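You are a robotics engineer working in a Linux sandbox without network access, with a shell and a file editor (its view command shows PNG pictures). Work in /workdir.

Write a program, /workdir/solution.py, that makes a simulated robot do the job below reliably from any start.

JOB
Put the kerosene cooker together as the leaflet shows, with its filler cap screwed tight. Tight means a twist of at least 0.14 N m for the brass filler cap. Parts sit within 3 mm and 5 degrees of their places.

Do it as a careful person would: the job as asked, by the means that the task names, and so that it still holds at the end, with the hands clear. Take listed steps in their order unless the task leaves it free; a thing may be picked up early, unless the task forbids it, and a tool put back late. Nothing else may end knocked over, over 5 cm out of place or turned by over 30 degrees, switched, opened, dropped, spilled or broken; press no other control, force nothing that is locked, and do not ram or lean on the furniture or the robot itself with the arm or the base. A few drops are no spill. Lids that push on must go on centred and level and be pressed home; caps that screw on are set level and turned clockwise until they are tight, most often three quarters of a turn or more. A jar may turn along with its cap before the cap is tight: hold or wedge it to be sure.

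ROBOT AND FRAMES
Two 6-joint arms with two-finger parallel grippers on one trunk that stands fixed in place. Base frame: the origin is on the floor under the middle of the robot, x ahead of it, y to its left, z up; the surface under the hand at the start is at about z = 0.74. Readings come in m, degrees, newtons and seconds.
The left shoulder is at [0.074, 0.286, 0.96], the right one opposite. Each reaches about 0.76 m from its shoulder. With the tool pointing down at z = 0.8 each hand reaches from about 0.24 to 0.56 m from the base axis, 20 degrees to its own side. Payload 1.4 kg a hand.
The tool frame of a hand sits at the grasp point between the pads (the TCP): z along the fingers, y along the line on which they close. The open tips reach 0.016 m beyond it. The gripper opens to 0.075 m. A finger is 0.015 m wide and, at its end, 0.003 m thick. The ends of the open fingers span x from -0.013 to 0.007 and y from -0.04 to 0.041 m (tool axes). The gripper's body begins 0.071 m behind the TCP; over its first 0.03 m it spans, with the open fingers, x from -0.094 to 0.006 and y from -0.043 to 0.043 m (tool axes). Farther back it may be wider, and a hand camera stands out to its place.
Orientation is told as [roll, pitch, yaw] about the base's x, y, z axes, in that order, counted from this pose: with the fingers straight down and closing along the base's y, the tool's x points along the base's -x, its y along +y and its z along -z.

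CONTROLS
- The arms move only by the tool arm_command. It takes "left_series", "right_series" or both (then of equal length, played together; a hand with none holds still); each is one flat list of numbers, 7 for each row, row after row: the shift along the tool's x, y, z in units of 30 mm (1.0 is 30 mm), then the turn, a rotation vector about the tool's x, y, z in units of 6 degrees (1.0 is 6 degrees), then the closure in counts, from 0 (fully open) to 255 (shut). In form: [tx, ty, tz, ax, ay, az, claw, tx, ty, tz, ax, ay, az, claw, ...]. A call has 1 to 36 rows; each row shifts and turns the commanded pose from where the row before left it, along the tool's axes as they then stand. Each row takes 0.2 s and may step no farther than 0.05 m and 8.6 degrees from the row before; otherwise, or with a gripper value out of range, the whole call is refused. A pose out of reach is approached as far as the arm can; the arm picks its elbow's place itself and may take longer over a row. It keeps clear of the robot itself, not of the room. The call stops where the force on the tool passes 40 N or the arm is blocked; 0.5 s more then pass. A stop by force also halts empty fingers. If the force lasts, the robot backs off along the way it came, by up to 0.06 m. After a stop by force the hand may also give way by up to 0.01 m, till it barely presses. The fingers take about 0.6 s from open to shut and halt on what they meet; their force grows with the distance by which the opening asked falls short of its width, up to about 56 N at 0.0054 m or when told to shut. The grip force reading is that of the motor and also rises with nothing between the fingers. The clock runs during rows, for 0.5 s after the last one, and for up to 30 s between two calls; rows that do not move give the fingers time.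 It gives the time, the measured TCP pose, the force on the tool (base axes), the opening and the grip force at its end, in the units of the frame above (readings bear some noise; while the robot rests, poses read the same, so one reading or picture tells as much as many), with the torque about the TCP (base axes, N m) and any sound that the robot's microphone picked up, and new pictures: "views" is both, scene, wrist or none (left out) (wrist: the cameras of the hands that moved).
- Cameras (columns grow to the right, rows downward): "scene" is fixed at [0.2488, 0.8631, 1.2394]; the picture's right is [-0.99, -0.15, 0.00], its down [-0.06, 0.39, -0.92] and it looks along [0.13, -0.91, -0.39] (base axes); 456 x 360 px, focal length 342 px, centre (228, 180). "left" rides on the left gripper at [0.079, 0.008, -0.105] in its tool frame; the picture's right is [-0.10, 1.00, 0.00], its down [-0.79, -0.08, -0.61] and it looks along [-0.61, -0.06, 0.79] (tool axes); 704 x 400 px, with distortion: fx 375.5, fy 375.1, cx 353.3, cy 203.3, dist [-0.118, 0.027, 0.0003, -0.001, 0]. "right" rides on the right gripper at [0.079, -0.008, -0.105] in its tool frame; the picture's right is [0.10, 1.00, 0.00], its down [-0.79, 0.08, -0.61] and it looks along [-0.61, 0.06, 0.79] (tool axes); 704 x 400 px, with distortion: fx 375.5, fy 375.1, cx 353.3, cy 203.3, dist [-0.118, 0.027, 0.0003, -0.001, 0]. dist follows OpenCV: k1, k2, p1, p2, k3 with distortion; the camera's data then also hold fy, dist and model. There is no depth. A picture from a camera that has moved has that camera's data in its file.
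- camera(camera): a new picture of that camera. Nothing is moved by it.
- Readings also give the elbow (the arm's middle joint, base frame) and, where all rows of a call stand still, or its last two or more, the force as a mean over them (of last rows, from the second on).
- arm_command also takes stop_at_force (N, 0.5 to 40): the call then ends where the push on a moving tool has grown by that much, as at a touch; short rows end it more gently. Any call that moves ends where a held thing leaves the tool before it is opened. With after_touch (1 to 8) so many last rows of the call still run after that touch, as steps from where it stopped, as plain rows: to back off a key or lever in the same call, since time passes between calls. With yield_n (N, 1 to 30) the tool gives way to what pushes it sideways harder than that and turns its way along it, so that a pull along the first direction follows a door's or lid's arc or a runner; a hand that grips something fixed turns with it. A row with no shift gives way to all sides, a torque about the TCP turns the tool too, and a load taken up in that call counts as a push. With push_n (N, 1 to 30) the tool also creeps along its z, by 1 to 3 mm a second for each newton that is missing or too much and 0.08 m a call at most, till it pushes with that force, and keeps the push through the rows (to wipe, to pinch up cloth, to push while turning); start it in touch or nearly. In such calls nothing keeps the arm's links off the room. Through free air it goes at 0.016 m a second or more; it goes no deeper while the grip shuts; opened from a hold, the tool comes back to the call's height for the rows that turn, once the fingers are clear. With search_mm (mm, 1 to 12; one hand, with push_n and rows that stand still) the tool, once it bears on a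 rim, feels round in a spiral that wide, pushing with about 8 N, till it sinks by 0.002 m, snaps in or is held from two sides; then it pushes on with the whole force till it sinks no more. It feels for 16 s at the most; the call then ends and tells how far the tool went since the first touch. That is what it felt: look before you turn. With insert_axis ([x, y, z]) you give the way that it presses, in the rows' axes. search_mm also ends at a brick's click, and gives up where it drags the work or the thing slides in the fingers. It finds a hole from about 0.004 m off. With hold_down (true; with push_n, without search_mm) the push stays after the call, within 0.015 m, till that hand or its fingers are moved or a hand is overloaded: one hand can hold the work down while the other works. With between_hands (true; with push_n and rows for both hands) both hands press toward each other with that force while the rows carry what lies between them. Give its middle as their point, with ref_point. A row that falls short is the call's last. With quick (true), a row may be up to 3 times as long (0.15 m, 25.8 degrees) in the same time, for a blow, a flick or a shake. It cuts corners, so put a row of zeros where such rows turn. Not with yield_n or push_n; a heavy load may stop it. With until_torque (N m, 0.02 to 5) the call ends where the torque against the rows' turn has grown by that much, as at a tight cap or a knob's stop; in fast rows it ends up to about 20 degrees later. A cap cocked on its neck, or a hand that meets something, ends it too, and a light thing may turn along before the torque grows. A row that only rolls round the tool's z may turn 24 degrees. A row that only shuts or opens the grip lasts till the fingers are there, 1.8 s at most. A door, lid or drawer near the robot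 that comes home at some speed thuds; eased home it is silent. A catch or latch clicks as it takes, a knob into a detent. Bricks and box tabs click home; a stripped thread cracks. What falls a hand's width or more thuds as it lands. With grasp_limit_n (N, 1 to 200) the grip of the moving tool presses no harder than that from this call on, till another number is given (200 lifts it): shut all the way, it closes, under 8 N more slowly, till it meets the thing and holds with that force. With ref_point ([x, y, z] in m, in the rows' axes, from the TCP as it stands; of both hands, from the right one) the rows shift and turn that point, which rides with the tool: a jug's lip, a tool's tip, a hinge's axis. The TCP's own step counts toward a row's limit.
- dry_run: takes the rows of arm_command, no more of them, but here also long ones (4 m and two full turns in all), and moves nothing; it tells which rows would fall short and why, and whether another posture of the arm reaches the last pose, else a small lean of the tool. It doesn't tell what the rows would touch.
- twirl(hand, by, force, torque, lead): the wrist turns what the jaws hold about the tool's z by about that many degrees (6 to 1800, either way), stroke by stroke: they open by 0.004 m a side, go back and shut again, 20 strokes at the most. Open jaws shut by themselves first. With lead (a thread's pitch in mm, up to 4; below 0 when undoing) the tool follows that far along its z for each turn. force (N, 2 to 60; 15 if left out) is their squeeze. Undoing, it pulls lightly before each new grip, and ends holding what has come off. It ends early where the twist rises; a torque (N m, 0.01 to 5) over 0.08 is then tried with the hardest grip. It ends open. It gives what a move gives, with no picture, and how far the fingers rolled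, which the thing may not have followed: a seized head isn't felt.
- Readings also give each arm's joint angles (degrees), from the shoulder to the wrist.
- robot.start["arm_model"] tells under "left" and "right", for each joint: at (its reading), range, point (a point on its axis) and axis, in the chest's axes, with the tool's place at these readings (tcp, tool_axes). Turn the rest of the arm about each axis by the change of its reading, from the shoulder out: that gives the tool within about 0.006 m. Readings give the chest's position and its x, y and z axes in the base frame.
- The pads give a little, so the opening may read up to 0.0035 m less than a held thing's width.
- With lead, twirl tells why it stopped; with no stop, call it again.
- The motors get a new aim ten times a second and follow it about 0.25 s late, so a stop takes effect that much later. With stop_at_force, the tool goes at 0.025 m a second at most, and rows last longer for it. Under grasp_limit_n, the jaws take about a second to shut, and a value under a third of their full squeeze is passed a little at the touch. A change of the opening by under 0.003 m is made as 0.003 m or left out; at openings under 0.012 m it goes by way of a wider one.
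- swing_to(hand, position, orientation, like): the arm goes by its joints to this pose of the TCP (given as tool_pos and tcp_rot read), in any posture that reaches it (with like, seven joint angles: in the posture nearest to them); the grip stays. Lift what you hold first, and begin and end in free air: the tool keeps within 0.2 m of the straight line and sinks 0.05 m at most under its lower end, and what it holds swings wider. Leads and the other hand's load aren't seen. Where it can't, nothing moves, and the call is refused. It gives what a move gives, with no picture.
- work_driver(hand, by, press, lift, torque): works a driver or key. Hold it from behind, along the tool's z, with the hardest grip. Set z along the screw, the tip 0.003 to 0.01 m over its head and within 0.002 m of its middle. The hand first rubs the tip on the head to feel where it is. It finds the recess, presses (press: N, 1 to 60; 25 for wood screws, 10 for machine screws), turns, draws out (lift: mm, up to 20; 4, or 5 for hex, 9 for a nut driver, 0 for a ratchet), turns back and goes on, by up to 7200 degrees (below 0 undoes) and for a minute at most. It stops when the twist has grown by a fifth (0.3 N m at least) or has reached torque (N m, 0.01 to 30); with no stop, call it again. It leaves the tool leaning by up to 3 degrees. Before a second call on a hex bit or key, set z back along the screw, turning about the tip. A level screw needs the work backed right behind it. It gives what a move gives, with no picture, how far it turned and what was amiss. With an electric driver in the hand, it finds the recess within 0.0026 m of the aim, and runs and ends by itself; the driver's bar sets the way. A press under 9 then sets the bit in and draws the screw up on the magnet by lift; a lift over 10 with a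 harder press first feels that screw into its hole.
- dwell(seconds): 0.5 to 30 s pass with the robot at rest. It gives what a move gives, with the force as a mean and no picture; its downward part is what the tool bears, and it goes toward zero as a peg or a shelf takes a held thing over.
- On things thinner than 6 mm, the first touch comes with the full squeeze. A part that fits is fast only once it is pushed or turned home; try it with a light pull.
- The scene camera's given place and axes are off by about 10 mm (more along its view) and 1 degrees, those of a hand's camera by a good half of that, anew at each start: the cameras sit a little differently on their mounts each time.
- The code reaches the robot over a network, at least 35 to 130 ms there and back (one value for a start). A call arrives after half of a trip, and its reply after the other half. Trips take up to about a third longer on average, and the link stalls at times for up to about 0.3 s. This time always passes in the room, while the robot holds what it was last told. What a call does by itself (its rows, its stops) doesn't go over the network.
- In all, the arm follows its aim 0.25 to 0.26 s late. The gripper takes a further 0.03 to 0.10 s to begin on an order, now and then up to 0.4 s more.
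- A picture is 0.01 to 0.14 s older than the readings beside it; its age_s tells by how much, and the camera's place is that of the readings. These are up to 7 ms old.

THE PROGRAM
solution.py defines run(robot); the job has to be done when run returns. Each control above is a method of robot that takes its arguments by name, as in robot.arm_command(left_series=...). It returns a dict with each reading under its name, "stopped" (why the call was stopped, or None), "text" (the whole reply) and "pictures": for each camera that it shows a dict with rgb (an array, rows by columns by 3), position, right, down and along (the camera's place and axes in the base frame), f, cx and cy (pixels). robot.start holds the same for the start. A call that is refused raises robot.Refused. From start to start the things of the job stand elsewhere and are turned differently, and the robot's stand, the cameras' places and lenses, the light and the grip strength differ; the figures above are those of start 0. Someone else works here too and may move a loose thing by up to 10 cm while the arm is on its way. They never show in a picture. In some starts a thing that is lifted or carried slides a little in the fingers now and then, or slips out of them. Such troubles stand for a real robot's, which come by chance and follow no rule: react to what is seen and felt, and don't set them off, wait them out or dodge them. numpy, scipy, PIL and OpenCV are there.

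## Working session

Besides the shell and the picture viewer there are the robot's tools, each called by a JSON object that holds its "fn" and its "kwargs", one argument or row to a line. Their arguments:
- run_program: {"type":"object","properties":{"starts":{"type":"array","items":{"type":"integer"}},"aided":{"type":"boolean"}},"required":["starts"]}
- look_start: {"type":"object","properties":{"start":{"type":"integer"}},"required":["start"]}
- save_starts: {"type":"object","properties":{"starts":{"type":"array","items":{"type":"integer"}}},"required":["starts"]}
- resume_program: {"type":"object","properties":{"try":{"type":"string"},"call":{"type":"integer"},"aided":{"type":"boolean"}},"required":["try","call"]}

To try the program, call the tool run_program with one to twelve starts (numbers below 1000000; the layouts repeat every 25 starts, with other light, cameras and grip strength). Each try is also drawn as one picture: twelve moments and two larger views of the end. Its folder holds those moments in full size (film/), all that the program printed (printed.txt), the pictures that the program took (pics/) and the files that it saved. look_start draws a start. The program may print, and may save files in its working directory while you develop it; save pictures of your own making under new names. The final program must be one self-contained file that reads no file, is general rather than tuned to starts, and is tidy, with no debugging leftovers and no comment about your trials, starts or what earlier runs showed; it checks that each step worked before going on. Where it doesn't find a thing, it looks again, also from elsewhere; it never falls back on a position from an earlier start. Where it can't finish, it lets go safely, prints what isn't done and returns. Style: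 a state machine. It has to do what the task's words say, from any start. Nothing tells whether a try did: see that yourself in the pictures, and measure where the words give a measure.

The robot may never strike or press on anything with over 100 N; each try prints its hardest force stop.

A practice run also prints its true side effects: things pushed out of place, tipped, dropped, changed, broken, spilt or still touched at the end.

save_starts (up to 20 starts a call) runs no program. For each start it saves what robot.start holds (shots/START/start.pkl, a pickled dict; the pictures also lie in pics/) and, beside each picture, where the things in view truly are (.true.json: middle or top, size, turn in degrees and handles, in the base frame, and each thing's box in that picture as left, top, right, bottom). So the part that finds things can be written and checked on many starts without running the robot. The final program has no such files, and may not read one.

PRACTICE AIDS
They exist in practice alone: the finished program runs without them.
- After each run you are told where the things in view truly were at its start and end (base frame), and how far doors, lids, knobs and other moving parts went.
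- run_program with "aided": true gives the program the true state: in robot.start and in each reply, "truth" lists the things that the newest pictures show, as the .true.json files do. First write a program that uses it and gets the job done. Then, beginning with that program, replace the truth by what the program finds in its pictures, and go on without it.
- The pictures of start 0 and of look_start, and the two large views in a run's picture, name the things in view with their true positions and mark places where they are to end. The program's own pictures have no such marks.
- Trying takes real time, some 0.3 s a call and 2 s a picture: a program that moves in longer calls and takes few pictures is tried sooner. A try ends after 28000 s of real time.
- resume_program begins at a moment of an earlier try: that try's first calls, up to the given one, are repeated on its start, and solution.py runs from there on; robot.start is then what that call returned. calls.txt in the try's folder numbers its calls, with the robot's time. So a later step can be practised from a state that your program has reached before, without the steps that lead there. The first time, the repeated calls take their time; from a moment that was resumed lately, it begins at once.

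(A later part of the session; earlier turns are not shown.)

```bash
cd /workdir; ls runs/003_start0 runs/003_start0/*/; cat runs/003_start0/calls.txt; grep -E "^left cmd" runs/003_start0/printed.txt; head -c 5000 runs/003_start0/printed.txt | tail -c 2500
```

```text
runs/003_start0:
calls.txt
film
film.png
pics
printed.txt
solution.py

runs/003_start0/film/:
00_0s.png
01_0s.png
02_5s.png
03_5s.png
04_5s.png
05_5s.png
06_11s.png
07_11s.png
08_11s.png
09_11s.png
10_14s.png
11_14s.png

runs/003_start0/pics/:
000_left.json
000_left.png
000_right.json
000_right.png
000_scene.json
000_scene.png
001_left.json
001_left.png
002_left.json
002_left.png
003_left.json
003_left.png
004_left.json
004_left.png
006_left.json
006_left.png
007_left.json
007_left.png
008_left.json
008_left.png
009_left.json
009_left.png
010_left.json
010_left.png
012_left.json
012_left.png
1 1.7 s arm_command
2 2.9 s arm_command
3 4.1 s arm_command
4 5.1 s arm_command
5 6.4 s arm_command
6 7.6 s arm_command
7 8.6 s arm_command
8 9.8 s arm_command
9 11.0 s arm_command
10 11.1 s camera
11 12.6 s dwell
12 13.4 s arm_command
13 14.2 s arm_command
left cmd [0.4  0.15 1.  ] [  0 -15   0] got [0.3985, 0.1484, 0.9965] [-0.2, -14.2, 0.3] [0.4, -0.6, -0.4] [23.9, 18.8, 0.0, 77.9, 70.2, 95.6, 23.6] None 1.7
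left cmd [0.52 0.15 1.  ] [  0 -30   0] got [0.5115, 0.1487, 1.0015] [-0.4, -29.0, -0.1] [-4.9, 1.4, -2.0] [20.2, 30.5, 0.0, 62.8, 59.2, 99.3, 17.7] None 2.9
left cmd [0.52 0.25 1.  ] [  0 -30   0] got [0.5188, 0.2495, 0.9972] [0.4, -29.2, 0.1] [5.0, -1.3, 1.6] [7.1, 25.4, 0.0, 71.6, 54.1, 93.9, 6.3] None 4.1
left cmd [0.58 0.25 0.95] [  0 -30   0] got [0.5745, 0.2493, 0.9501] [0.4, -29.2, 0.0] [-2.2, 0.0, 0.9] [6.3, 39.3, 0.0, 60.6, 51.1, 93.5, 5.5] None 5.1
left cmd [0.58 0.15 0.95] [  0 -30   0] got [0.5771, 0.1491, 0.9542] [-0.5, -30.1, -0.4] [-0.6, 0.2, -0.2] [17.5, 46.1, 0.0, 48.1, 56.7, 98.0, 14.9] None 6.4
left cmd [0.58 0.05 0.95] [  0 -30   0] got [0.5752, 0.0858, 0.9384] [0.6, -28.0, -0.8] [2.1, -0.8, -0.3] [24.4, 64.0, 0.0, 17.2, 73.1, 101.4, 21.1] None 7.6
left cmd [0.58 0.05 1.02] [  0 -45   0] got [0.5816, 0.0861, 1.0262] [-1.6, -46.1, 1.4] [0.8, -0.4, 0.8] [26.1, 38.9, 0.0, 50.7, 47.1, 107.9, 19.7] None 8.6
left cmd [0.58 0.15 1.02] [  0 -45   0] got [0.5804, 0.184, 1.0165] [0.0, -45.3, 0.4] [-1.8, -1.1, -1.5] [15.1, 28.6, 0.0, 69.3, 37.9, 101.0, 11.1] None 9.8
left cmd [0.58 0.25 1.02] [  0 -45   0] got [0.58, 0.2837, 1.0181] [0.2, -44.7, 0.4] [1.5, -0.4, 0.1] [2.3, 24.9, 0.0, 74.2, 36.3, 92.0, 1.9] None 11.0
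oints allow a turn about the tool's z of: [150.0, -90.0]
chest position: [0.0, 0.0002, 0.9599]
chest axes: [[1.0, 0.0, 0.0], [0.0, 1.0, 0.0], [0.0, 0.0, 1.0]]
dict_keys(['stopped', 'text', 'clock', 'left_tool_pos', 'left_tcp_rot', 'left_contact_force', 'left_moment', 'left_width', 'left_grip_force', 'left_joint angles', 'left_elbow', 'right_tool_pos', 'right_tcp_rot', 'right_contact_force', 'right_moment', 'right_width', 'right_grip_force', 'right_joint angles', 'right_elbow', "left joints allow a turn about the tool's z of", 'chest position', 'chest axes', 'truth', 'pictures'])
left cmd [0.52 0.15 1.  ] [  0 -30   0] got [0.5115, 0.1487, 1.0015] [-0.4, -29.0, -0.1] [-4.9, 1.4, -2.0] [20.2, 30.5, 0.0, 62.8, 59.2, 99.3, 17.7] None 2.9
left cmd [0.52 0.25 1.  ] [  0 -30   0] got [0.5188, 0.2495, 0.9972] [0.4, -29.2, 0.1] [5.0, -1.3, 1.6] [7.1, 25.4, 0.0, 71.6, 54.1, 93.9, 6.3] None 4.1
left cmd [0.58 0.25 0.95] [  0 -30   0] got [0.5745, 0.2493, 0.9501] [0.4, -29.2, 0.0] [-2.2, 0.0, 0.9] [6.3, 39.3, 0.0, 60.6, 51.1, 93.5, 5.5] None 5.1
left cmd [0.58 0.15 0.95] [  0 -30   0] got [0.5771, 0.1491, 0.9542] [-0.5, -30.1, -0.4] [-0.6, 0.2, -0.2] [17.5, 46.1, 0.0, 48.1, 56.7, 98.0, 14.9] None 6.4
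left cmd [0.58 0.05 0.95] [  0 -30   0] got [0.5752, 0.0858, 0.9384] [0.6, -28.0, -0.8] [2.1, -0.8, -0.3] [24.4, 64.0, 0.0, 17.2, 73.1, 101.4, 21.1] None 7.6
left cmd [0.58 0.05 1.02] [  0 -45   0] got [0.5816, 0.0861, 1.0262] [-1.6, -46.1, 1.4] [0.8, -0.4, 0.8] [26.1, 38.9, 0.0, 50.7, 47.1, 107.9, 19.7] None 8.6
left cmd [0.58 0.15 1.02] [  0 -45   0] got [0.5804, 0.184, 1.0165] [0.0, -45.3, 0.4] [-1.8, -1.1, -1.5] [15.1, 28.6, 0.0, 69.3, 37.9, 101.0, 11.1] None 9.8
left cmd [0.58 0.25 1.02] [  0 -45   0] got [0.58, 0.2837, 1.0181] [0.2, -44.7, 0.4] [1.5, -0.4, 0.1] [2.3, 24.9, 0.0, 74.2, 36.3, 92.0, 1.9] None 11.0
taken
dict_keys(['stopped', 'text', 'taken', 'truth', 'pictures'])
clock: 12.6
left_tool_pos: [0.5797, 0.2845, 1.0183]
left_tcp_rot: [0.2, -44.7, 0.5]
left_contact_force: [2.0, -0.3, -0.1]
left_mean force: [2.23, -0.22, 0.78]
left_moment: [0.01, 0.0, 0.03]
left_width: 0.075
left_grip_force: 0.0
left_joint angles: [2.2, 24.9, 0.0, 74.2, 36.2, 92.1, 1.9]
left_elbow: [0.1913, 0.2949, 1.1991]
right_tool_pos: [0.2104, -0.5124, 0.9911]
right_tcp_rot: [-0.9, 0.1, -0.2]
right_contact_force: [0.1, -0.3, -0.8]
right_mean force: [-0.18, -0.05, 0.12]
right_moment: [-0.02, 0.0, 0.0]
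right_width: 0.075
right_grip_force: 0.0
right_joint angles: [-47.1, 2.9, 0.0, 99.2, 77.3, 
```

View /workdir/runs/003_start0/film.png

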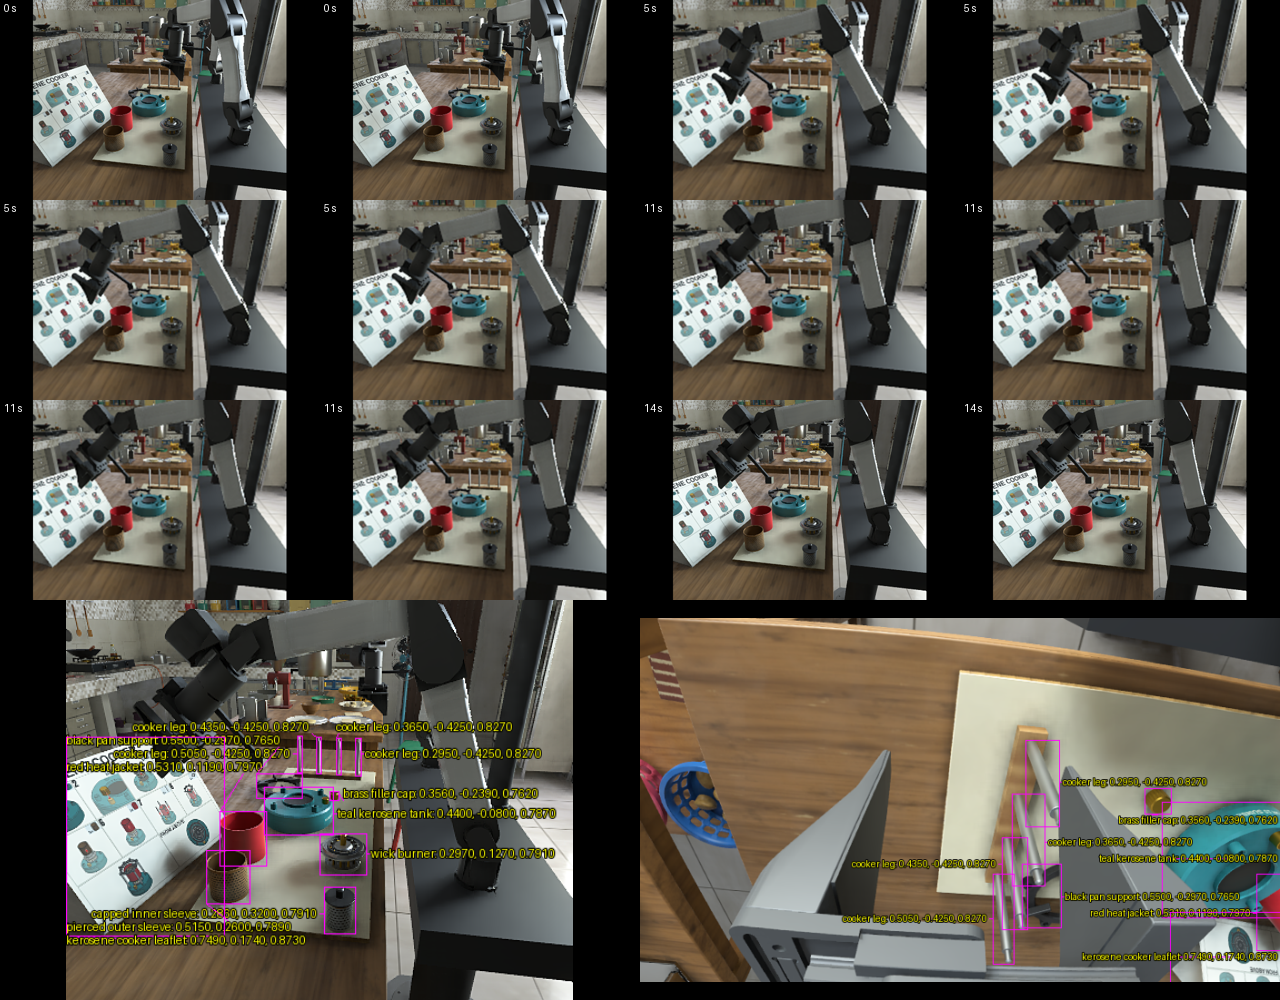

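```bash
cd /workdir; cat > tools/mont.py <<'EOF'
import sys,cv2,numpy as np
# mont.py out cols scale rot files...
out,cols,scale,rot=sys.argv[1],int(sys.argv[2]),float(sys.argv[3]),int(sys.argv[4])
ims=[]
for f in sys.argv[5:]:
    im=cv2.imread(f)
    if rot: im=im[::-1,::-1].copy()
    im=cv2.resize(im,None,fx=scale,fy=scale,interpolation=cv2.INTER_CUBIC if scale>1 else cv2.INTER_AREA)
    cv2.putText(im,'/'.join(f.split('/')[-3:]).replace('/pics',''),(3,12),0,0.4,(0,255,255),1)
    ims.append(im)
h=max(i.shape[0] for i in ims);w=max(i.shape[1] for i in ims)
ims=[cv2.copyMakeBorder(i,0,h-i.shape[0],0,w-i.shape[1],0) for i in ims]
while len(ims)%cols: ims.append(np.zeros_like(ims[0]))
cv2.imwrite(out,np.vstack([np.hstack(ims[i:i+cols]) for i in range(0,len(ims),cols)]))
EOF
python3 tools/mont.py v/a.png 2 1 1 runs/003_start0/pics/00[2346789]_left.png runs/003_start0/pics/010_left.png
```

```text
(no output)
```

View /workdir/v/a.png

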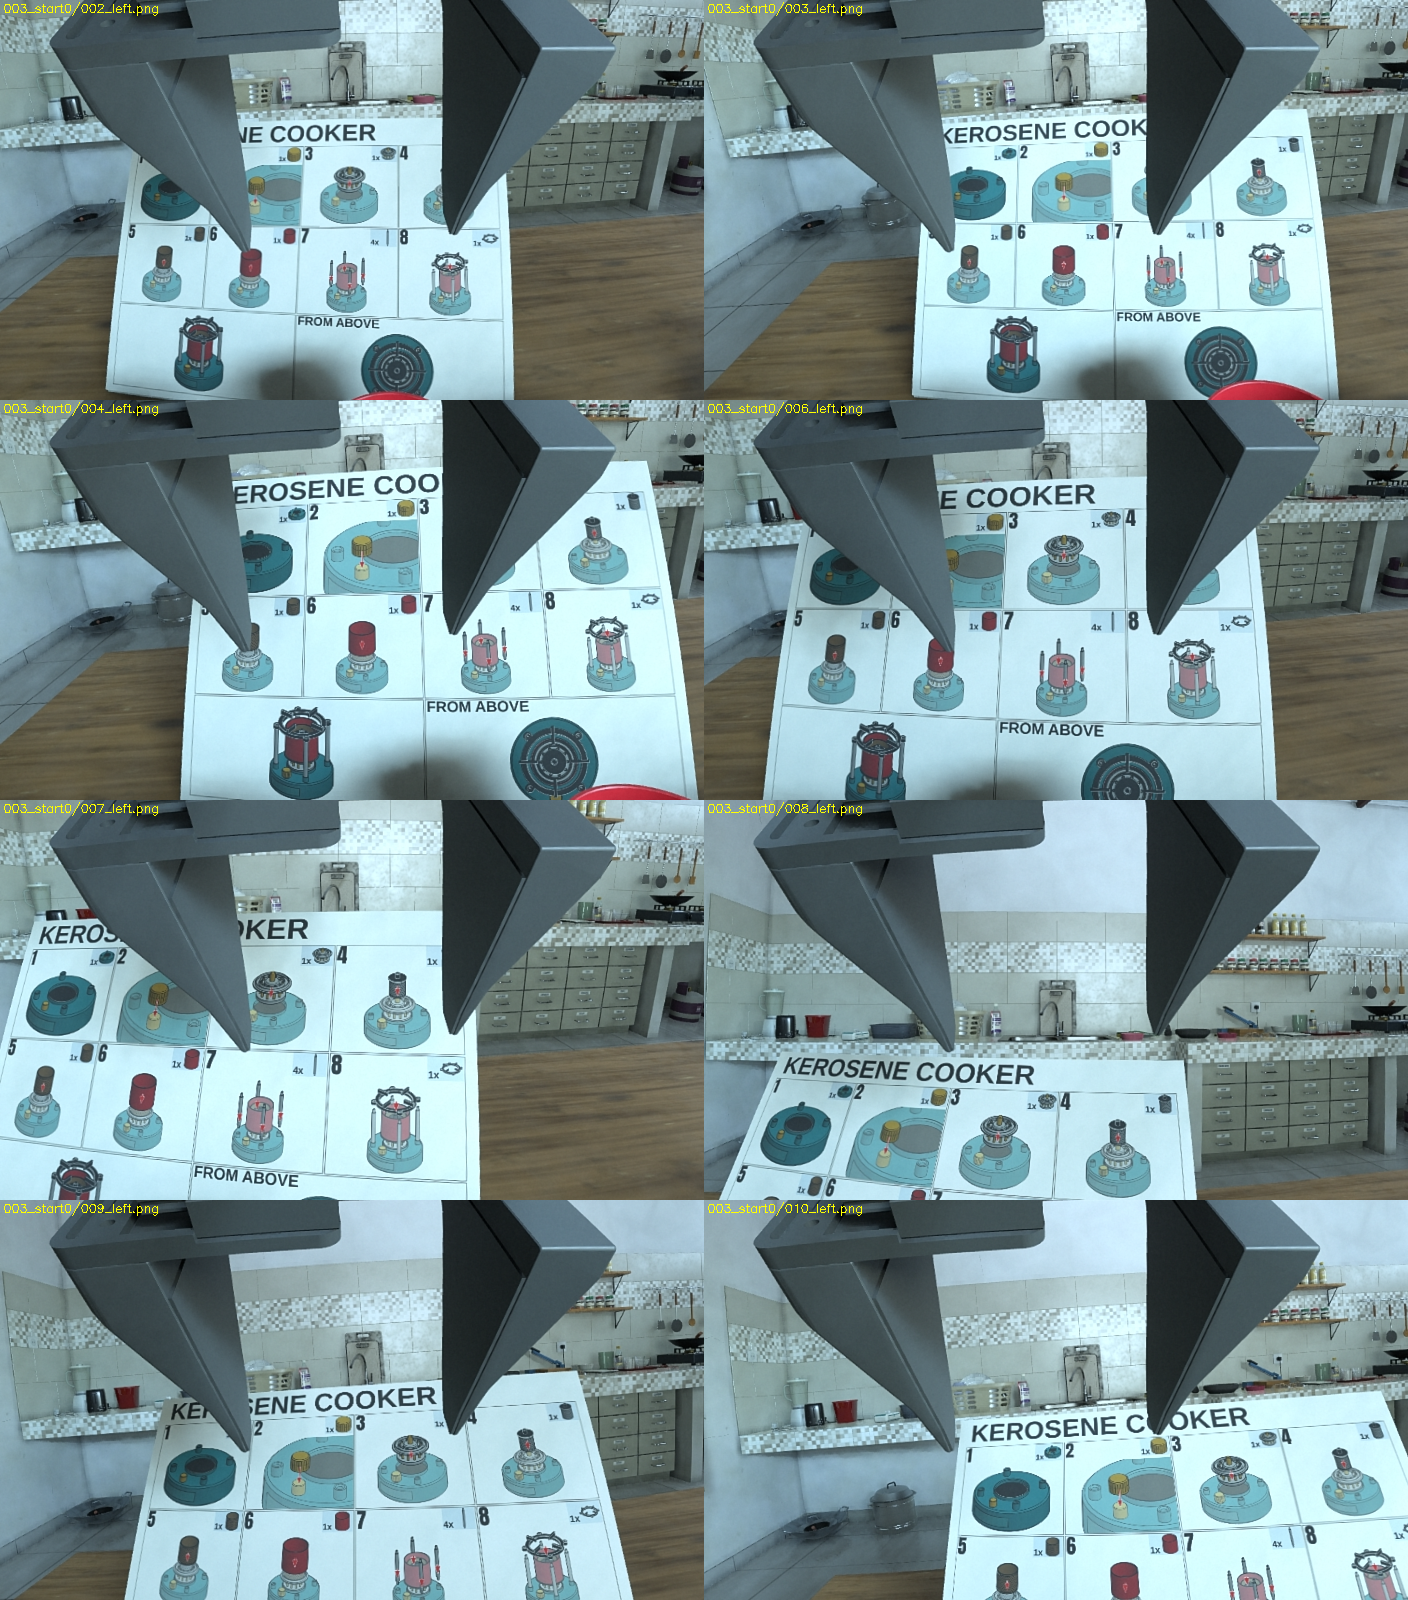

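```bash
cd /workdir; python3 -c "
import cv2,numpy as np
a=cv2.imread('runs/003_start0/pics/004_left.png')[::-1,::-1][70:400,180:700]
b=cv2.imread('runs/003_start0/pics/007_left.png')[::-1,::-1][110:400,0:520]
cv2.imwrite('v/a.png',cv2.resize(np.vstack([a,b]),None,fx=2.6,fy=2.6,interpolation=cv2.INTER_CUBIC))
"
```

```text
(no output)
```

View /workdir/v/a.png

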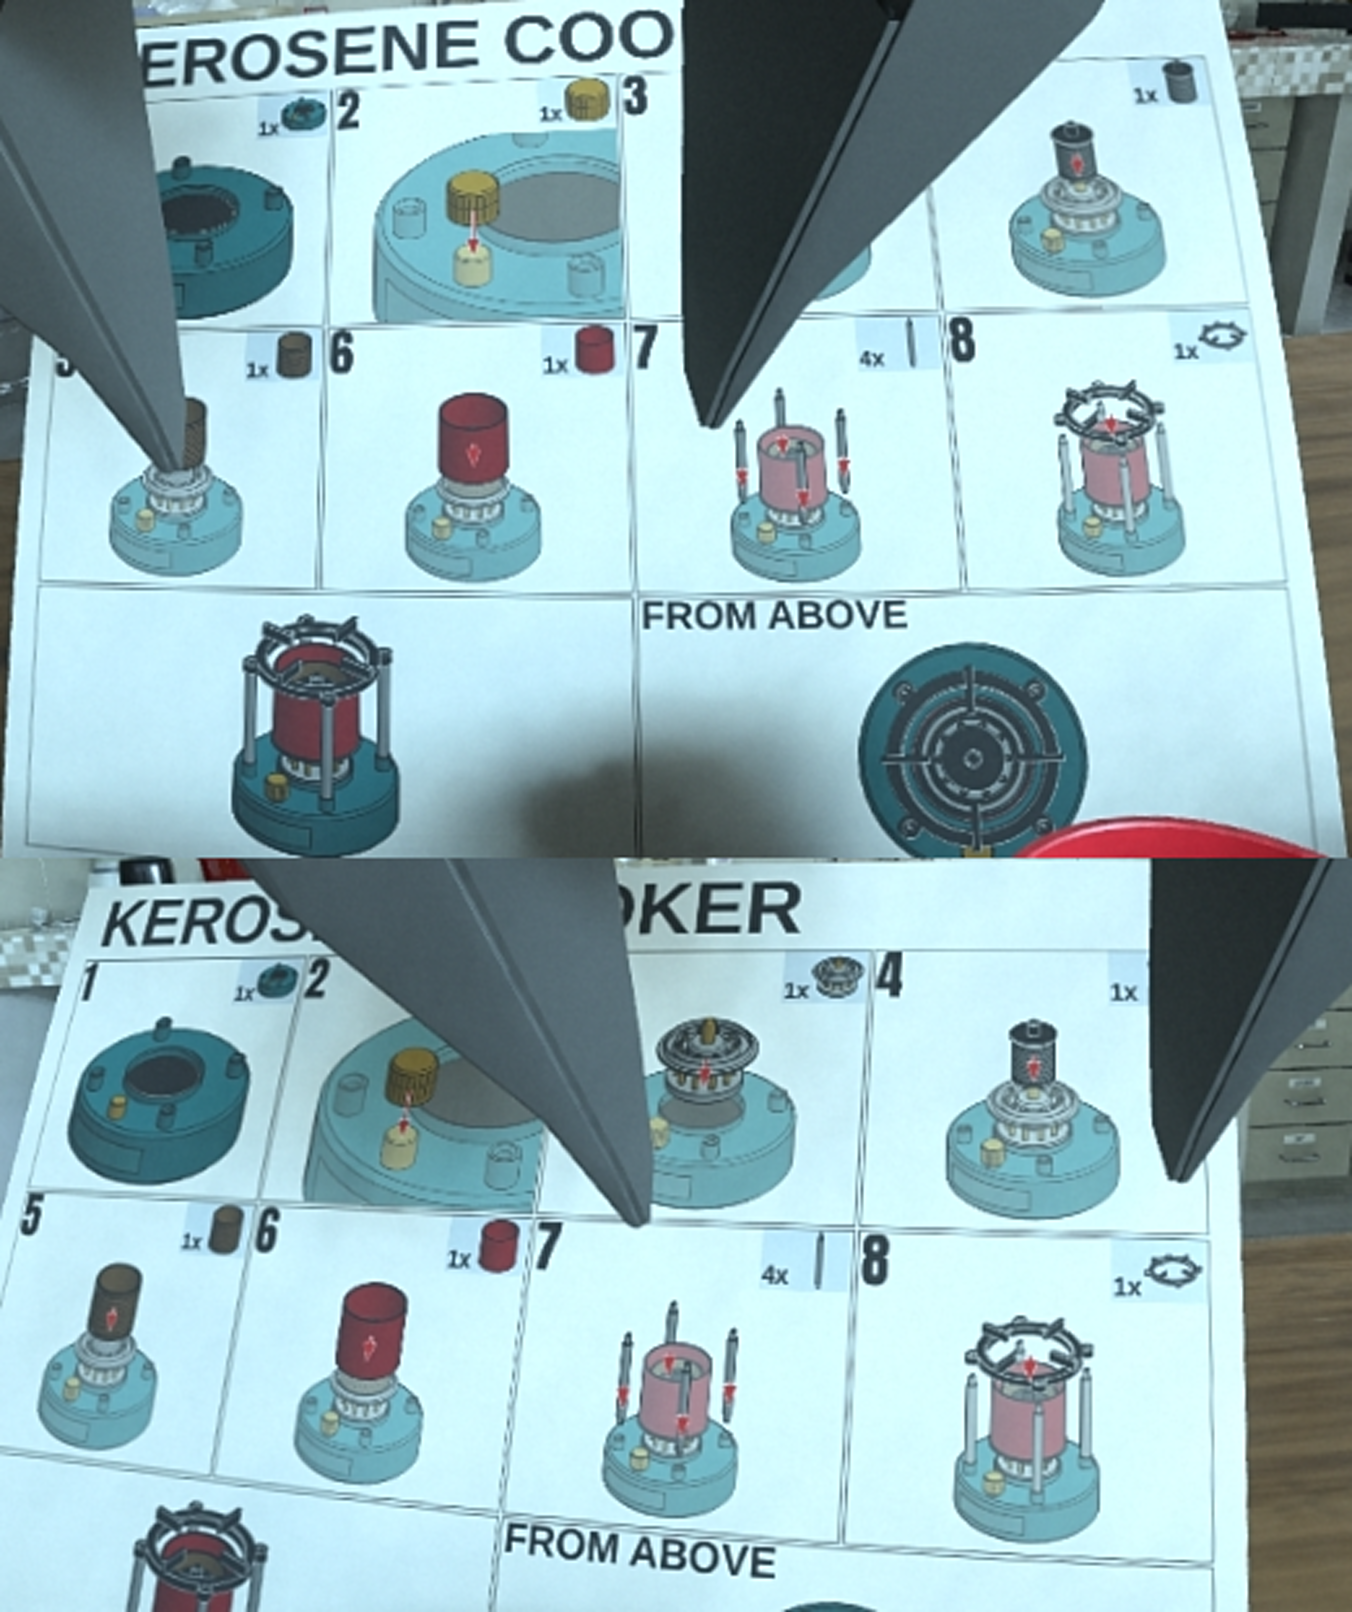

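```bash
cd /workdir; python3 -c "
import json,pickle,numpy as np,collections
S=collections.defaultdict(set)
for s in range(20):
    d=pickle.load(open(f'shots/{s}/start.pkl','rb'))
    for c in ['scene','left','right']:
        for t in json.load(open(f'shots/{s}/pics/000_{c}.true.json'))['things']:
            S[t['name']].add((tuple(t['size']),tuple(t['foot_top_z']),t['tilt'],tuple(t.keys())[6:]))
    print(s,[(d['pictures'][c]['f'],d['pictures'][c]['cx'],d['pictures'][c]['cy'],list(d['pictures'][c]['dist'][:2].round(3).tolist()),d['pictures'][c]['rgb'].shape) for c in ['left','right']])
for k,v in S.items(): print(k,v)
"
python3 tools/mont.py v/a.png 3 0.7 1 shots/{1,2,3,4,5,6,7,9,11}/pics/000_{left,right}.png
```

```text
0 [(375.5, 353.3, 203.3, [-0.118, 0.027], (400, 704, 3)), (375.5, 353.3, 203.3, [-0.118, 0.027], (400, 704, 3))]
1 [(375.5, 353.3, 203.3, [-0.118, 0.027], (400, 704, 3)), (375.5, 353.3, 203.3, [-0.118, 0.027], (400, 704, 3))]
2 [(375.5, 353.3, 203.3, [-0.118, 0.027], (400, 704, 3)), (375.5, 353.3, 203.3, [-0.118, 0.027], (400, 704, 3))]
3 [(375.5, 353.3, 203.3, [-0.118, 0.027], (400, 704, 3)), (375.5, 353.3, 203.3, [-0.118, 0.027], (400, 704, 3))]
4 [(375.5, 353.3, 203.3, [-0.118, 0.027], (400, 704, 3)), (375.5, 353.3, 203.3, [-0.118, 0.027], (400, 704, 3))]
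5 [(375.5, 353.3, 203.3, [-0.118, 0.027], (400, 704, 3)), (375.5, 353.3, 203.3, [-0.118, 0.027], (400, 704, 3))]
6 [(375.5, 353.3, 203.3, [-0.118, 0.027], (400, 704, 3)), (375.5, 353.3, 203.3, [-0.118, 0.027], (400, 704, 3))]
7 [(375.5, 353.3, 203.3, [-0.118, 0.027], (400, 704, 3)), (375.5, 353.3, 203.3, [-0.118, 0.027], (400, 704, 3))]
8 [(375.5, 353.3, 203.3, [-0.118, 0.027], (400, 704, 3)), (375.5, 353.3, 203.3, [-0.118, 0.027], (400, 704, 3))]
9 [(375.5, 353.3, 203.3, [-0.118, 0.027], (400, 704, 3)), (375.5, 353.3, 203.3, [-0.118, 0.027], (400, 704, 3))]
10 [(375.5, 353.3, 203.3, [-0.118, 0.027], (400, 704, 3)), (375.5, 353.3, 203.3, [-0.118, 0.027], (400, 704, 3))]
11 [(375.5, 353.3, 203.3, [-0.118, 0.027], (400, 704, 3)), (375.5, 353.3, 203.3, [-0.118, 0.027], (400, 704, 3))]
12 [(375.5, 353.3, 203.3, [-0.118, 0.027], (400, 704, 3)), (375.5, 353.3, 203.3, [-0.118, 0.027], (400, 704, 3))]
13 [(375.5, 353.3, 203.3, [-0.118, 0.027], (400, 704, 3)), (375.5, 353.3, 203.3, [-0.118, 0.027], (400, 704, 3))]
14 [(375.5, 353.3, 203.3, [-0.118, 0.027], (400, 704, 3)), (375.5, 353.3, 203.3, [-0.118, 0.027], (400, 704, 3))]
15 [(375.5, 353.3, 203.3, [-0.118, 0.027], (400, 704, 3)), (375.5, 353.3, 203.3, [-0.118, 0.027], (400, 704, 3))]
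16 [(375.5, 353.3, 203.3, [-0.118, 0.027], (400, 704, 3)), (375.5, 353.3, 203.3, [-0.118, 0.027], (400, 704, 3))]
17 [(375.5, 353.3, 203.3, [-0.118, 0.027], (400, 704, 3)), (375.5, 353.3, 203.3, [-0.118, 0.027], (400, 704, 3))]
18 [(375.5, 353.3, 203.3, [-0.118, 0.027], (400, 704, 3)), (375.5, 353.3, 203.3, [-0.118, 0.027], (400, 704, 3))]
19 [(375.5, 353.3, 203.3, [-0.118, 0.027], (400, 704, 3)), (375.5, 353.3, 203.3, [-0.118, 0.027], (400, 704, 3))]
teal kerosene tank {((0.19, 0.19, 0.071), (0.752, 0.823), 0, ('box',))}
wick burner {((0.104, 0.104, 0.078), (0.752, 0.83), 0, ('box',)), ((0.104, 0.104, 0.078), (0.752, 0.83), 0, ())}
capped inner sleeve {((0.054, 0.054, 0.078), (0.752, 0.83), 0, ()), ((0.054, 0.054, 0.078), (0.752, 0.83), 0, ('box',))}
pierced outer sleeve {((0.077, 0.077, 0.074), (0.752, 0.826), 0, ('box',)), ((0.077, 0.077, 0.074), (0.752, 0.826), 0, ())}
red heat jacket {((0.099, 0.099, 0.09), (0.752, 0.842), 0, ()), ((0.099, 0.099, 0.09), (0.752, 0.842), 0, ('box',))}
cooker leg {((0.013, 0.013, 0.147), (0.754, 0.901), 0, ()), ((0.013, 0.013, 0.147), (0.754, 0.901), 0, ('box',))}
black pan support {((0.152, 0.152, 0.026), (0.752, 0.778), 0, ('box',)), ((0.152, 0.152, 0.026), (0.752, 0.778), 0, ()), ((0.152, 0.152, 0.026), (0.738, 0.792), 9, ('box',)), ((0.152, 0.152, 0.026), (0.739, 0.79), 9, ('box',))}
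brass filler cap {((0.027, 0.027, 0.02), (0.752, 0.772), 0, ()), ((0.027, 0.027, 0.02), (0.74, 0.76), 180, ('box',)), ((0.027, 0.027, 0.02), (0.74, 0.76), 180, ()), ((0.027, 0.027, 0.02), (0.752, 0.772), 0, ('box',)), ((0.027, 0.027, 0.02), (0.738, 0.773), 31, ('box',))}
cream work board {((0.86, 0.34, 0.028), (0.74, 0.768), 0, ('box',))}
```

View /workdir/v/a.png

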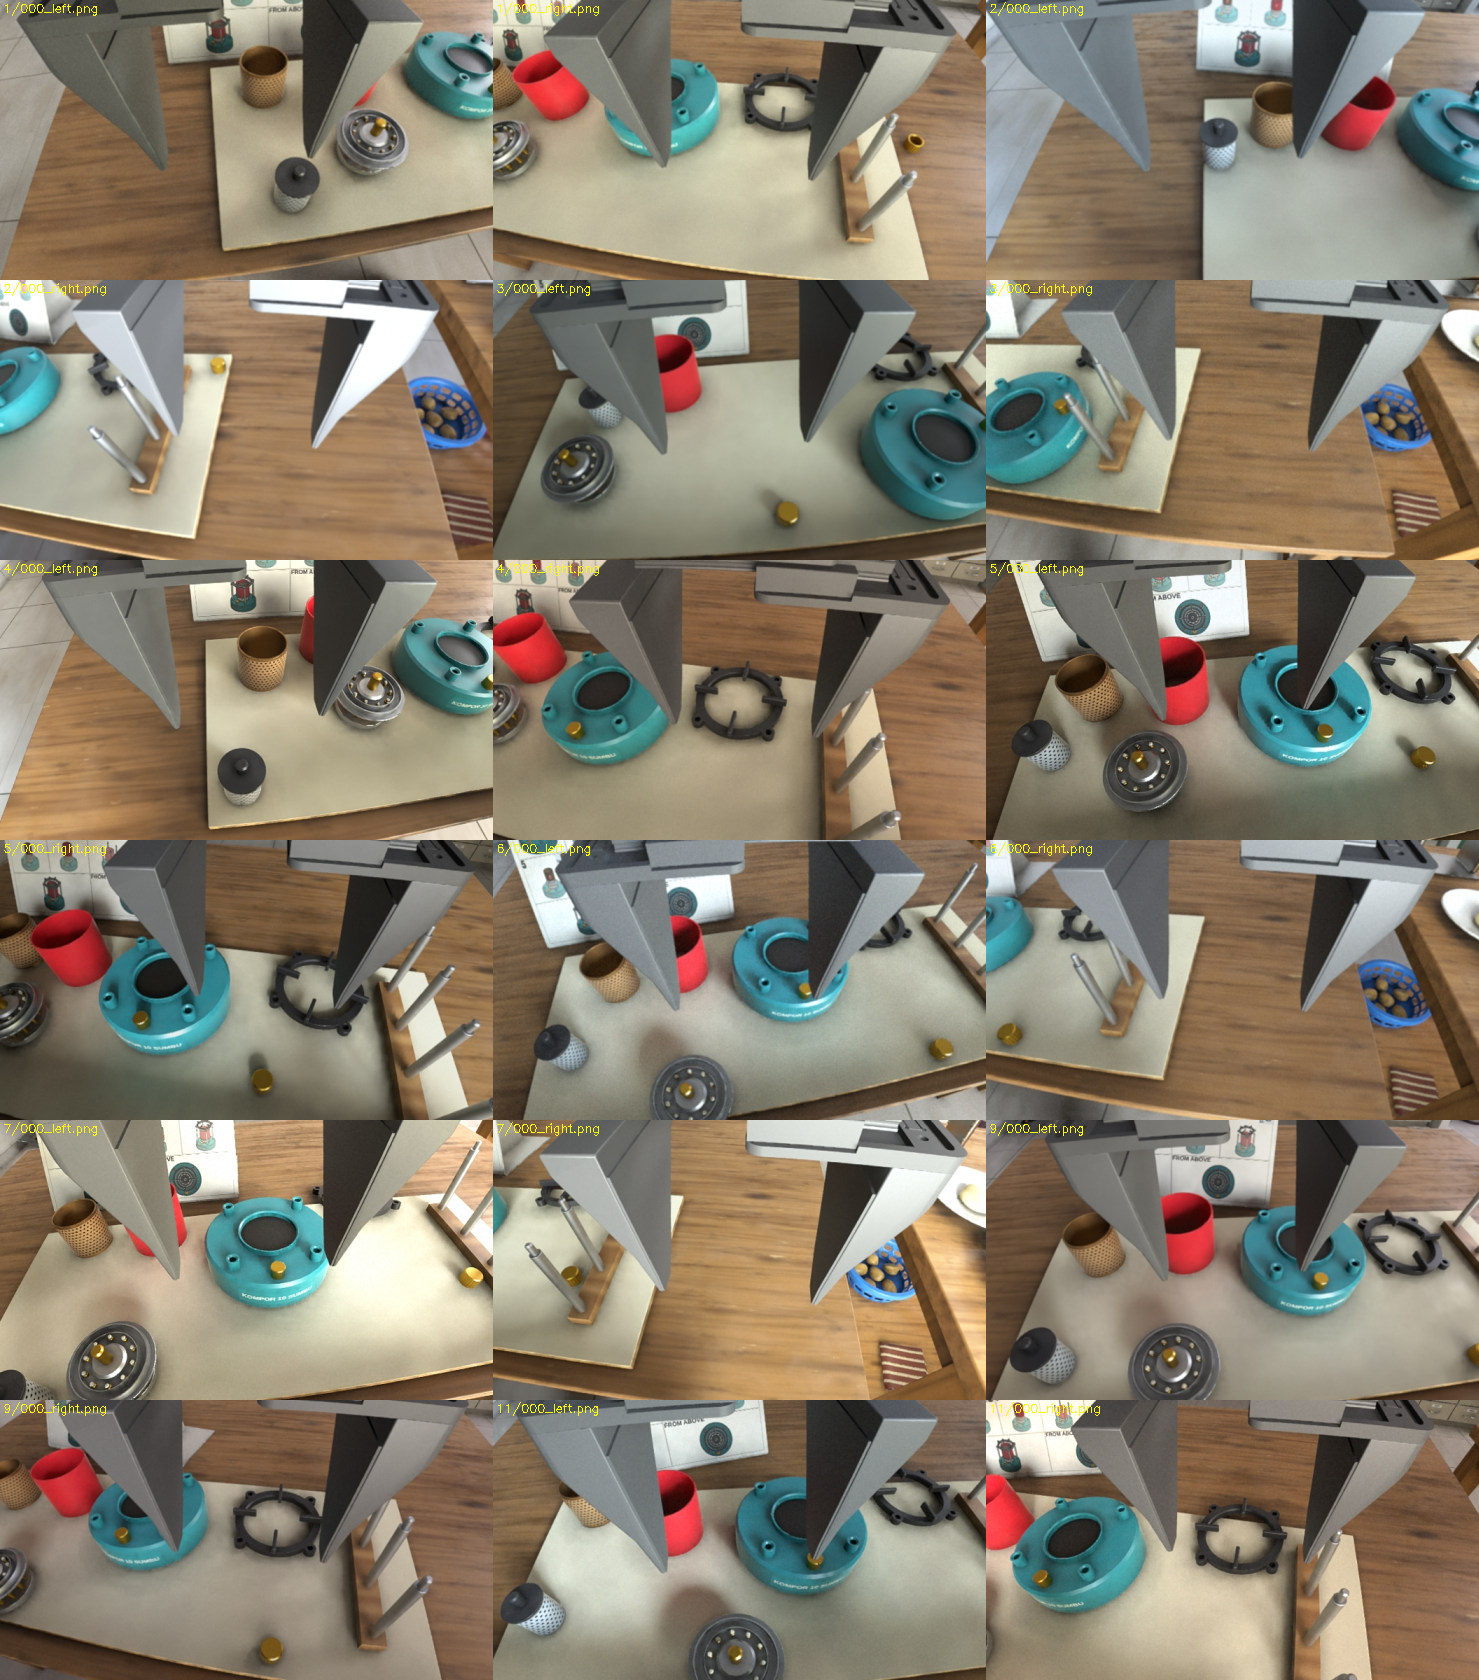

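```bash
cd /workdir; cat > tools/kin0.py <<'EOF'
import pickle,numpy as np
from scipy.spatial.transform import Rotation as Rot
np.set_printoptions(precision=4,suppress=True,linewidth=200)
def at(m,q):
    T=np.eye(4);P=[];A=[]
    for i in range(7):
        a=np.array(m['axis'][i]);p=np.array(m['point'][i])
        P.append(T[:3,:3]@p+T[:3,3]);A.append(T[:3,:3]@a)
        if np.linalg.norm(a)<.5: continue
        R=Rot.from_rotvec(a/np.linalg.norm(a)*np.radians(q[i]-m['at'][i])).as_matrix()
        E=np.eye(4);E[:3,:3]=R;E[:3,3]=p-R@p
        T=T@E
    return np.array(P),np.array(A),T[:3,:3]@m['tcp']+T[:3,3],T[:3,:3]@np.array(m['tool_axes']).T
for side in ['left','right']:
    X=[]
    for s in range(20):
        d=pickle.load(open(f'shots/{s}/start.pkl','rb'))
        P,A,t,R=at(d['arm_model'][side],[0,0,0,90,90,90,0])
        X.append(np.vstack([P,A,t,R]))
        if side=='left': print(d['chest position'],d['chest axes'])
    X=np.array(X);print(side);print(np.hstack([X.mean(0),X.std(0)]))
EOF
python3 tools/kin0.py
```

```text
[0.0, 0.0002, 0.9599] [[1.0, 0.0, 0.0], [0.0, 1.0, 0.0], [0.0, 0.0, 1.0]]
[0.0, 0.0, 0.9599] [[1.0, 0.0, 0.0], [0.0, 1.0, 0.0], [0.0, 0.0, 1.0]]
[0.0, 0.0001, 0.9599] [[1.0, 0.0, 0.0], [0.0, 1.0, 0.0], [0.0, 0.0, 1.0]]
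[-0.0, 0.0001, 0.9601] [[1.0, 0.0, 0.0], [0.0, 1.0, 0.0], [0.0, 0.0, 1.0]]
[-0.0001, -0.0001, 0.96] [[1.0, 0.0, 0.0], [0.0, 1.0, 0.0], [0.0, 0.0, 1.0]]
[0.0, -0.0002, 0.9599] [[1.0, 0.0, 0.0], [0.0, 1.0, 0.0], [0.0, 0.0, 1.0]]
[-0.0, 0.0002, 0.96] [[1.0, 0.0, 0.0], [0.0, 1.0, 0.0], [0.0, 0.0, 1.0]]
[-0.0001, 0.0, 0.96] [[1.0, 0.0, 0.0], [0.0, 1.0, 0.0], [0.0, 0.0, 1.0]]
[0.0002, -0.0, 0.96] [[1.0, 0.0, 0.0], [0.0, 1.0, 0.0], [0.0, 0.0, 1.0]]
[0.0002, -0.0001, 0.96] [[1.0, 0.0, 0.0], [0.0, 1.0, 0.0], [0.0, 0.0, 1.0]]
[-0.0001, -0.0001, 0.9597] [[1.0, 0.0, 0.0], [0.0, 1.0, 0.0], [0.0, 0.0, 1.0]]
[0.0001, -0.0001, 0.9598] [[1.0, 0.0, 0.0], [0.0, 1.0, 0.0], [0.0, 0.0, 1.0]]
[-0.0, -0.0001, 0.96] [[1.0, 0.0, 0.0], [0.0, 1.0, 0.0], [0.0, 0.0, 1.0]]
[0.0001, -0.0, 0.9599] [[1.0, 0.0, 0.0], [0.0, 1.0, 0.0], [0.0, 0.0, 1.0]]
[-0.0001, 0.0002, 0.9598] [[1.0, 0.0, 0.0], [0.0, 1.0, 0.0], [0.0, 0.0, 1.0]]
[0.0001, -0.0, 0.96] [[1.0, 0.0, 0.0], [0.0, 1.0, 0.0], [0.0, 0.0, 1.0]]
[0.0001, -0.0, 0.9599] [[1.0, 0.0, 0.0], [0.0, 1.0, 0.0], [0.0, 0.0, 1.0]]
[0.0, -0.0002, 0.9601] [[1.0, 0.0, 0.0], [0.0, 1.0, 0.0], [0.0, 0.0, 1.0]]
[0.0, 0.0001, 0.9599] [[1.0, 0.0, 0.0], [0.0, 1.0, 0.0], [0.0, 0.0, 1.0]]
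[0.0, -0.0001, 0.96] [[1.0, 0.0, 0.0], [0.0, 1.0, 0.0], [0.0, 0.0, 1.0]]
left
[[ 0.06    0.3    -0.0409  0.      0.      0.    ]
 [ 0.08    0.3    -0.      0.      0.      0.    ]
 [ 0.08    0.3    -0.      0.      0.      0.    ]
 [ 0.08    0.3     0.264   0.      0.      0.    ]
 [ 0.325   0.3     0.324   0.      0.      0.    ]
 [ 0.3645  0.3     0.25    0.      0.      0.    ]
 [ 0.325   0.3     0.2147  0.      0.      0.    ]
 [ 0.      0.     -1.      0.      0.      0.    ]
 [ 0.      1.      0.      0.0001  0.      0.    ]
 [ 0.      0.      0.      0.      0.      0.    ]
 [ 0.      1.      0.      0.0001  0.      0.    ]
 [ 0.      1.     -0.      0.0001  0.      0.    ]
 [ 1.     -0.     -0.      0.      0.0001  0.0001]
 [-0.      0.      1.      0.0001  0.0001  0.    ]
 [ 0.281   0.3     0.0837  0.      0.      0.    ]
 [-1.      0.      0.      0.      0.0001  0.0001]
 [ 0.      1.     -0.      0.0001  0.      0.0001]
 [-0.     -0.     -1.      0.0001  0.0001  0.    ]]
right
[[ 0.06   -0.3    -0.0409  0.      0.      0.    ]
 [ 0.08   -0.3    -0.      0.      0.      0.    ]
 [ 0.08   -0.3    -0.      0.      0.      0.    ]
 [ 0.08   -0.3     0.264   0.      0.      0.    ]
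 [ 0.325  -0.3     0.324   0.      0.      0.    ]
 [ 0.3645 -0.3     0.25    0.      0.      0.    ]
 [ 0.325  -0.3     0.2147  0.      0.      0.    ]
 [ 0.      0.      1.      0.      0.      0.    ]
 [-0.      1.      0.      0.0001  0.      0.    ]
 [ 0.      0.      0.      0.      0.      0.    ]
 [-0.      1.     -0.      0.0001  0.      0.    ]
 [-0.      1.     -0.      0.0001  0.      0.    ]
 [-1.      0.      0.      0.      0.0001  0.0001]
 [-0.      0.     -1.      0.0001  0.0001  0.    ]
 [ 0.281  -0.3     0.0837  0.      0.      0.    ]
 [-1.      0.     -0.      0.      0.0001  0.0001]
 [ 0.      1.      0.      0.0001  0.      0.0001]
 [ 0.      0.     -1.      0.0001  0.0001  0.    ]]
```

```bash
cd /workdir; cat > tools/base.py <<'EOF'
import numpy as np, cv2, pickle, time
from scipy.spatial.transform import Rotation as Rot
R0=np.diag([-1.,1,-1])
def rpy2R(r): return Rot.from_euler('xyz',r,degrees=True).as_matrix()@R0
def R2rpy(R): return Rot.from_matrix(R@R0).as_euler('xyz',degrees=True)
SH={'left':np.array([.06,.3,.96]),'right':np.array([.06,-.3,.96])}
def ik(side,p,R):
    """joint angles in deg [j1,j2,j4,j5,j6,j7] in right-arm signs, or None"""
    w=p-R@np.array([.044,0,.1663])-SH[side]
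    a=np.arctan2(w[1],w[0]); c,s=np.cos(a),np.sin(a)
    Rp=np.array([[c,s,0],[-s,c,0],[0,0,1]])@R
    z=Rp[:,2]; phi=np.arctan2(z[0],-z[2]); d=np.arcsin(np.clip(z[1],-1,1))
    u=np.hypot(w[0],w[1])-.02-.074*np.sin(phi); v=w[2]+.074*np.cos(phi)
    L1,L2=.264,np.hypot(.245,.06); D=np.hypot(u,v)
    if D>L1+L2: return None
    j2=np.arctan2(u,v)-np.arccos((L1*L1+D*D-L2*L2)/(2*L1*D))
    bend=np.pi-np.arccos((L1*L1+L2*L2-D*D)/(2*L1*L2))
    j4=bend+np.arctan2(.06,.245)
    j5=np.pi-phi-j2-j4
    fwd=np.array([np.cos(phi),0,np.sin(phi)])
    j7=np.arctan2(fwd@Rp[:,1],-fwd@Rp[:,0])
    q=np.degrees([a,j2,j4,j5,np.pi/2-d,j7])
    return q
LO=np.array([-148,-88,25,-88,2,-118]);HI=np.array([148,118,175,88,178,118])
def margin(side,p,R):
    q=ik(side,p,R)
    return -99 if q is None else min((q-LO).min(),(HI-q).min())
CAM=np.array([.079,0,-.105])
def look_pose(target,dist,heading,pitch,off=12):
    R=rpy2R([0,-pitch,heading])
    a=np.radians(37.6-off)
    ray=R@np.array([-np.sin(a),0,np.cos(a)])
    return np.array(target)-dist*ray-R@CAM,R
LOG=[]
class Arm:
    def __init__(s,robot,side):
        s.robot=robot; s.side=side; s.last=robot.start; s.claw=0
        s.cp,s.cR=s.pose()
    def pose(s):
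        return np.array(s.last[s.side+'_tool_pos']),rpy2R(s.last[s.side+'_tcp_rot'])
    def rows(s,p0,Ra,p1,Rb,step=0.04,turn=8,n=None):
        rv=Rot.from_matrix(Ra.T@Rb).as_rotvec(degrees=True)
        n=n or max(1,int(np.ceil(max(np.linalg.norm(p1-p0)/step,np.linalg.norm(rv)/turn))))
        out=[];R=Ra
        for i in range(n):
            out+=list(R.T@(p1-p0)/n/0.03)+list(rv/n/6)+[s.claw]
            R=R@Rot.from_rotvec(rv/n,degrees=True).as_matrix()
        return [float(v) for v in out]
    def cmd(s,rows,**k):
        s.last=s.robot.arm_command(**{s.side+'_series':rows},**k); return s.last
    def move(s,p,R,still=0,**k):
        p=np.array(p,float)
        if np.shape(R)==(3,): R=rpy2R(R)
        rk={a:k.pop(a) for a in ('step','turn','n') if a in k}
        r=s.cmd(s.rows(s.cp,s.cR,p,R,**rk)+[0,0,0,0,0,0,s.claw]*still,**k)
        s.cp,s.cR=p,R
        print(s.side,'cmd',p.round(4),R2rpy(R).round(1),'err',((np.array(r[s.side+'_tool_pos'])-p)*1000).round(1),(np.array(r[s.side+'_tcp_rot'])-R2rpy(R)).round(1),r[s.side+'_contact_force'],r[s.side+'_joint angles'],r['stopped'],r['clock'])
        return r
    def pic(s,tag=None):
        r=s.robot.camera(camera=s.side)
        LOG.append(dict(side=s.side,tag=tag,pic=r['pictures'][s.side],truth=r.get('truth'),read={k:v for k,v in s.last.items() if k not in('pictures','text','truth')},cmd=(s.cp,s.cR)))
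        return r
def truth(robot):
    T={}
    for t in robot.start['truth']:
        T.setdefault(t['name'].split()[-1] if 'sleeve' not in t['name'] else t['name'].split()[1],[]).append(np.array(t['centre']))
    return T
EOF
python3 - <<'EOF'
import sys; sys.path.insert(0,'/workdir/tools')
from base import *
print(ik('left',np.array([0.5771, 0.1491, 0.9542]),rpy2R([-0.5, -30.1, -0.4])),[17.5, 46.1, 0.0, 48.1, 56.7, 98.0, 14.9])
print(ik('right',np.array([0.2104, -0.5125, 0.9911]),rpy2R([-0.9, 0.1, -0.2])),[-47.1, 2.9, 0.0, 99.2, 77.3, 90.7, -47.0])
# min pitch needed as a function of radial distance and z
for z in [.77,.80,.85,.9,.95,1.0,1.05]:
    row=[]
    for r in np.arange(.3,.72,.04):
        ok=[p for p in range(0,91,5) if margin('right',np.array([.06+r,-.3,z]),rpy2R([0,-p,0]))>3]
        row.append(f'{ok[0]:3d}' if ok else '  -')
    print(z,' '.join(row))
print('   ',np.arange(.3,.72,.04).round(2))
EOF
cat tools/base.py > solution.py; cat >> solution.py <<'EOF'
def run(robot):
    L=Arm(robot,'left'); R=Arm(robot,'right')
    T=truth(robot)
    def tour(A,names):
        for name,k,zmin in names:
            c=T[name][k]
            h0=np.degrees(np.arctan2(c[1]-SH[A.side][1],c[0]-.06))
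            for pitch,dh in [(-10,0),(0,-50),(10,0),(0,50),(25,35),(35,0),(25,-35)]:
                for dist in np.arange(.15,.4,.01):
                    p,Rr=look_pose(c,dist,h0+dh,pitch,16)
                    if p[2]>=zmin: break
                if margin(A.side,p,Rr)<3 or p[0]<.2: continue
                A.move(p,Rr,still=2); A.pic(name)
    tour(L,[('burner',0,.87),('inner',0,.87),('outer',0,.88),('jacket',0,.88),('tank',0,.88)])
    L.move([.3,.35,1.0],[0,-10,0])
    tour(R,[('leg',1,.94),('leg',2,.94),('support',0,.94),('cap',0,.94),('tank',0,.88)])
    pickle.dump(LOG,open('log.pkl','wb'))
EOF
```

```text
[-17.54204742  46.02261461  48.27504253  56.58883542  81.98272839
 -14.92254867] [17.5, 46.1, 0.0, 48.1, 56.7, 98.0, 14.9]
[-47.17100764   2.93450393  99.08953816  77.38625286  90.68721453
 -46.97532963] [-47.1, 2.9, 0.0, 99.2, 77.3, 90.7, -47.0]
0.77   0   0   0   0   0   5  15  25  35  45  55
0.8   0   0   0   0   0   5  15  25  35  45  55
0.85   0   0   0   0   0  10  20  30  35  45  60
0.9   0   0   0   0   5  15  20  30  40  50  60
0.95   0   0   0   5  10  20  25  35  45  55  65
1.0   0   5   5  10  15  25  35  40  50  60  70
1.05  10  15  15  20  25  30  40  45  55  65  75
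    [0.3  0.34 0.38 0.42 0.46 0.5  0.54 0.58 0.62 0.66 0.7 ]
```

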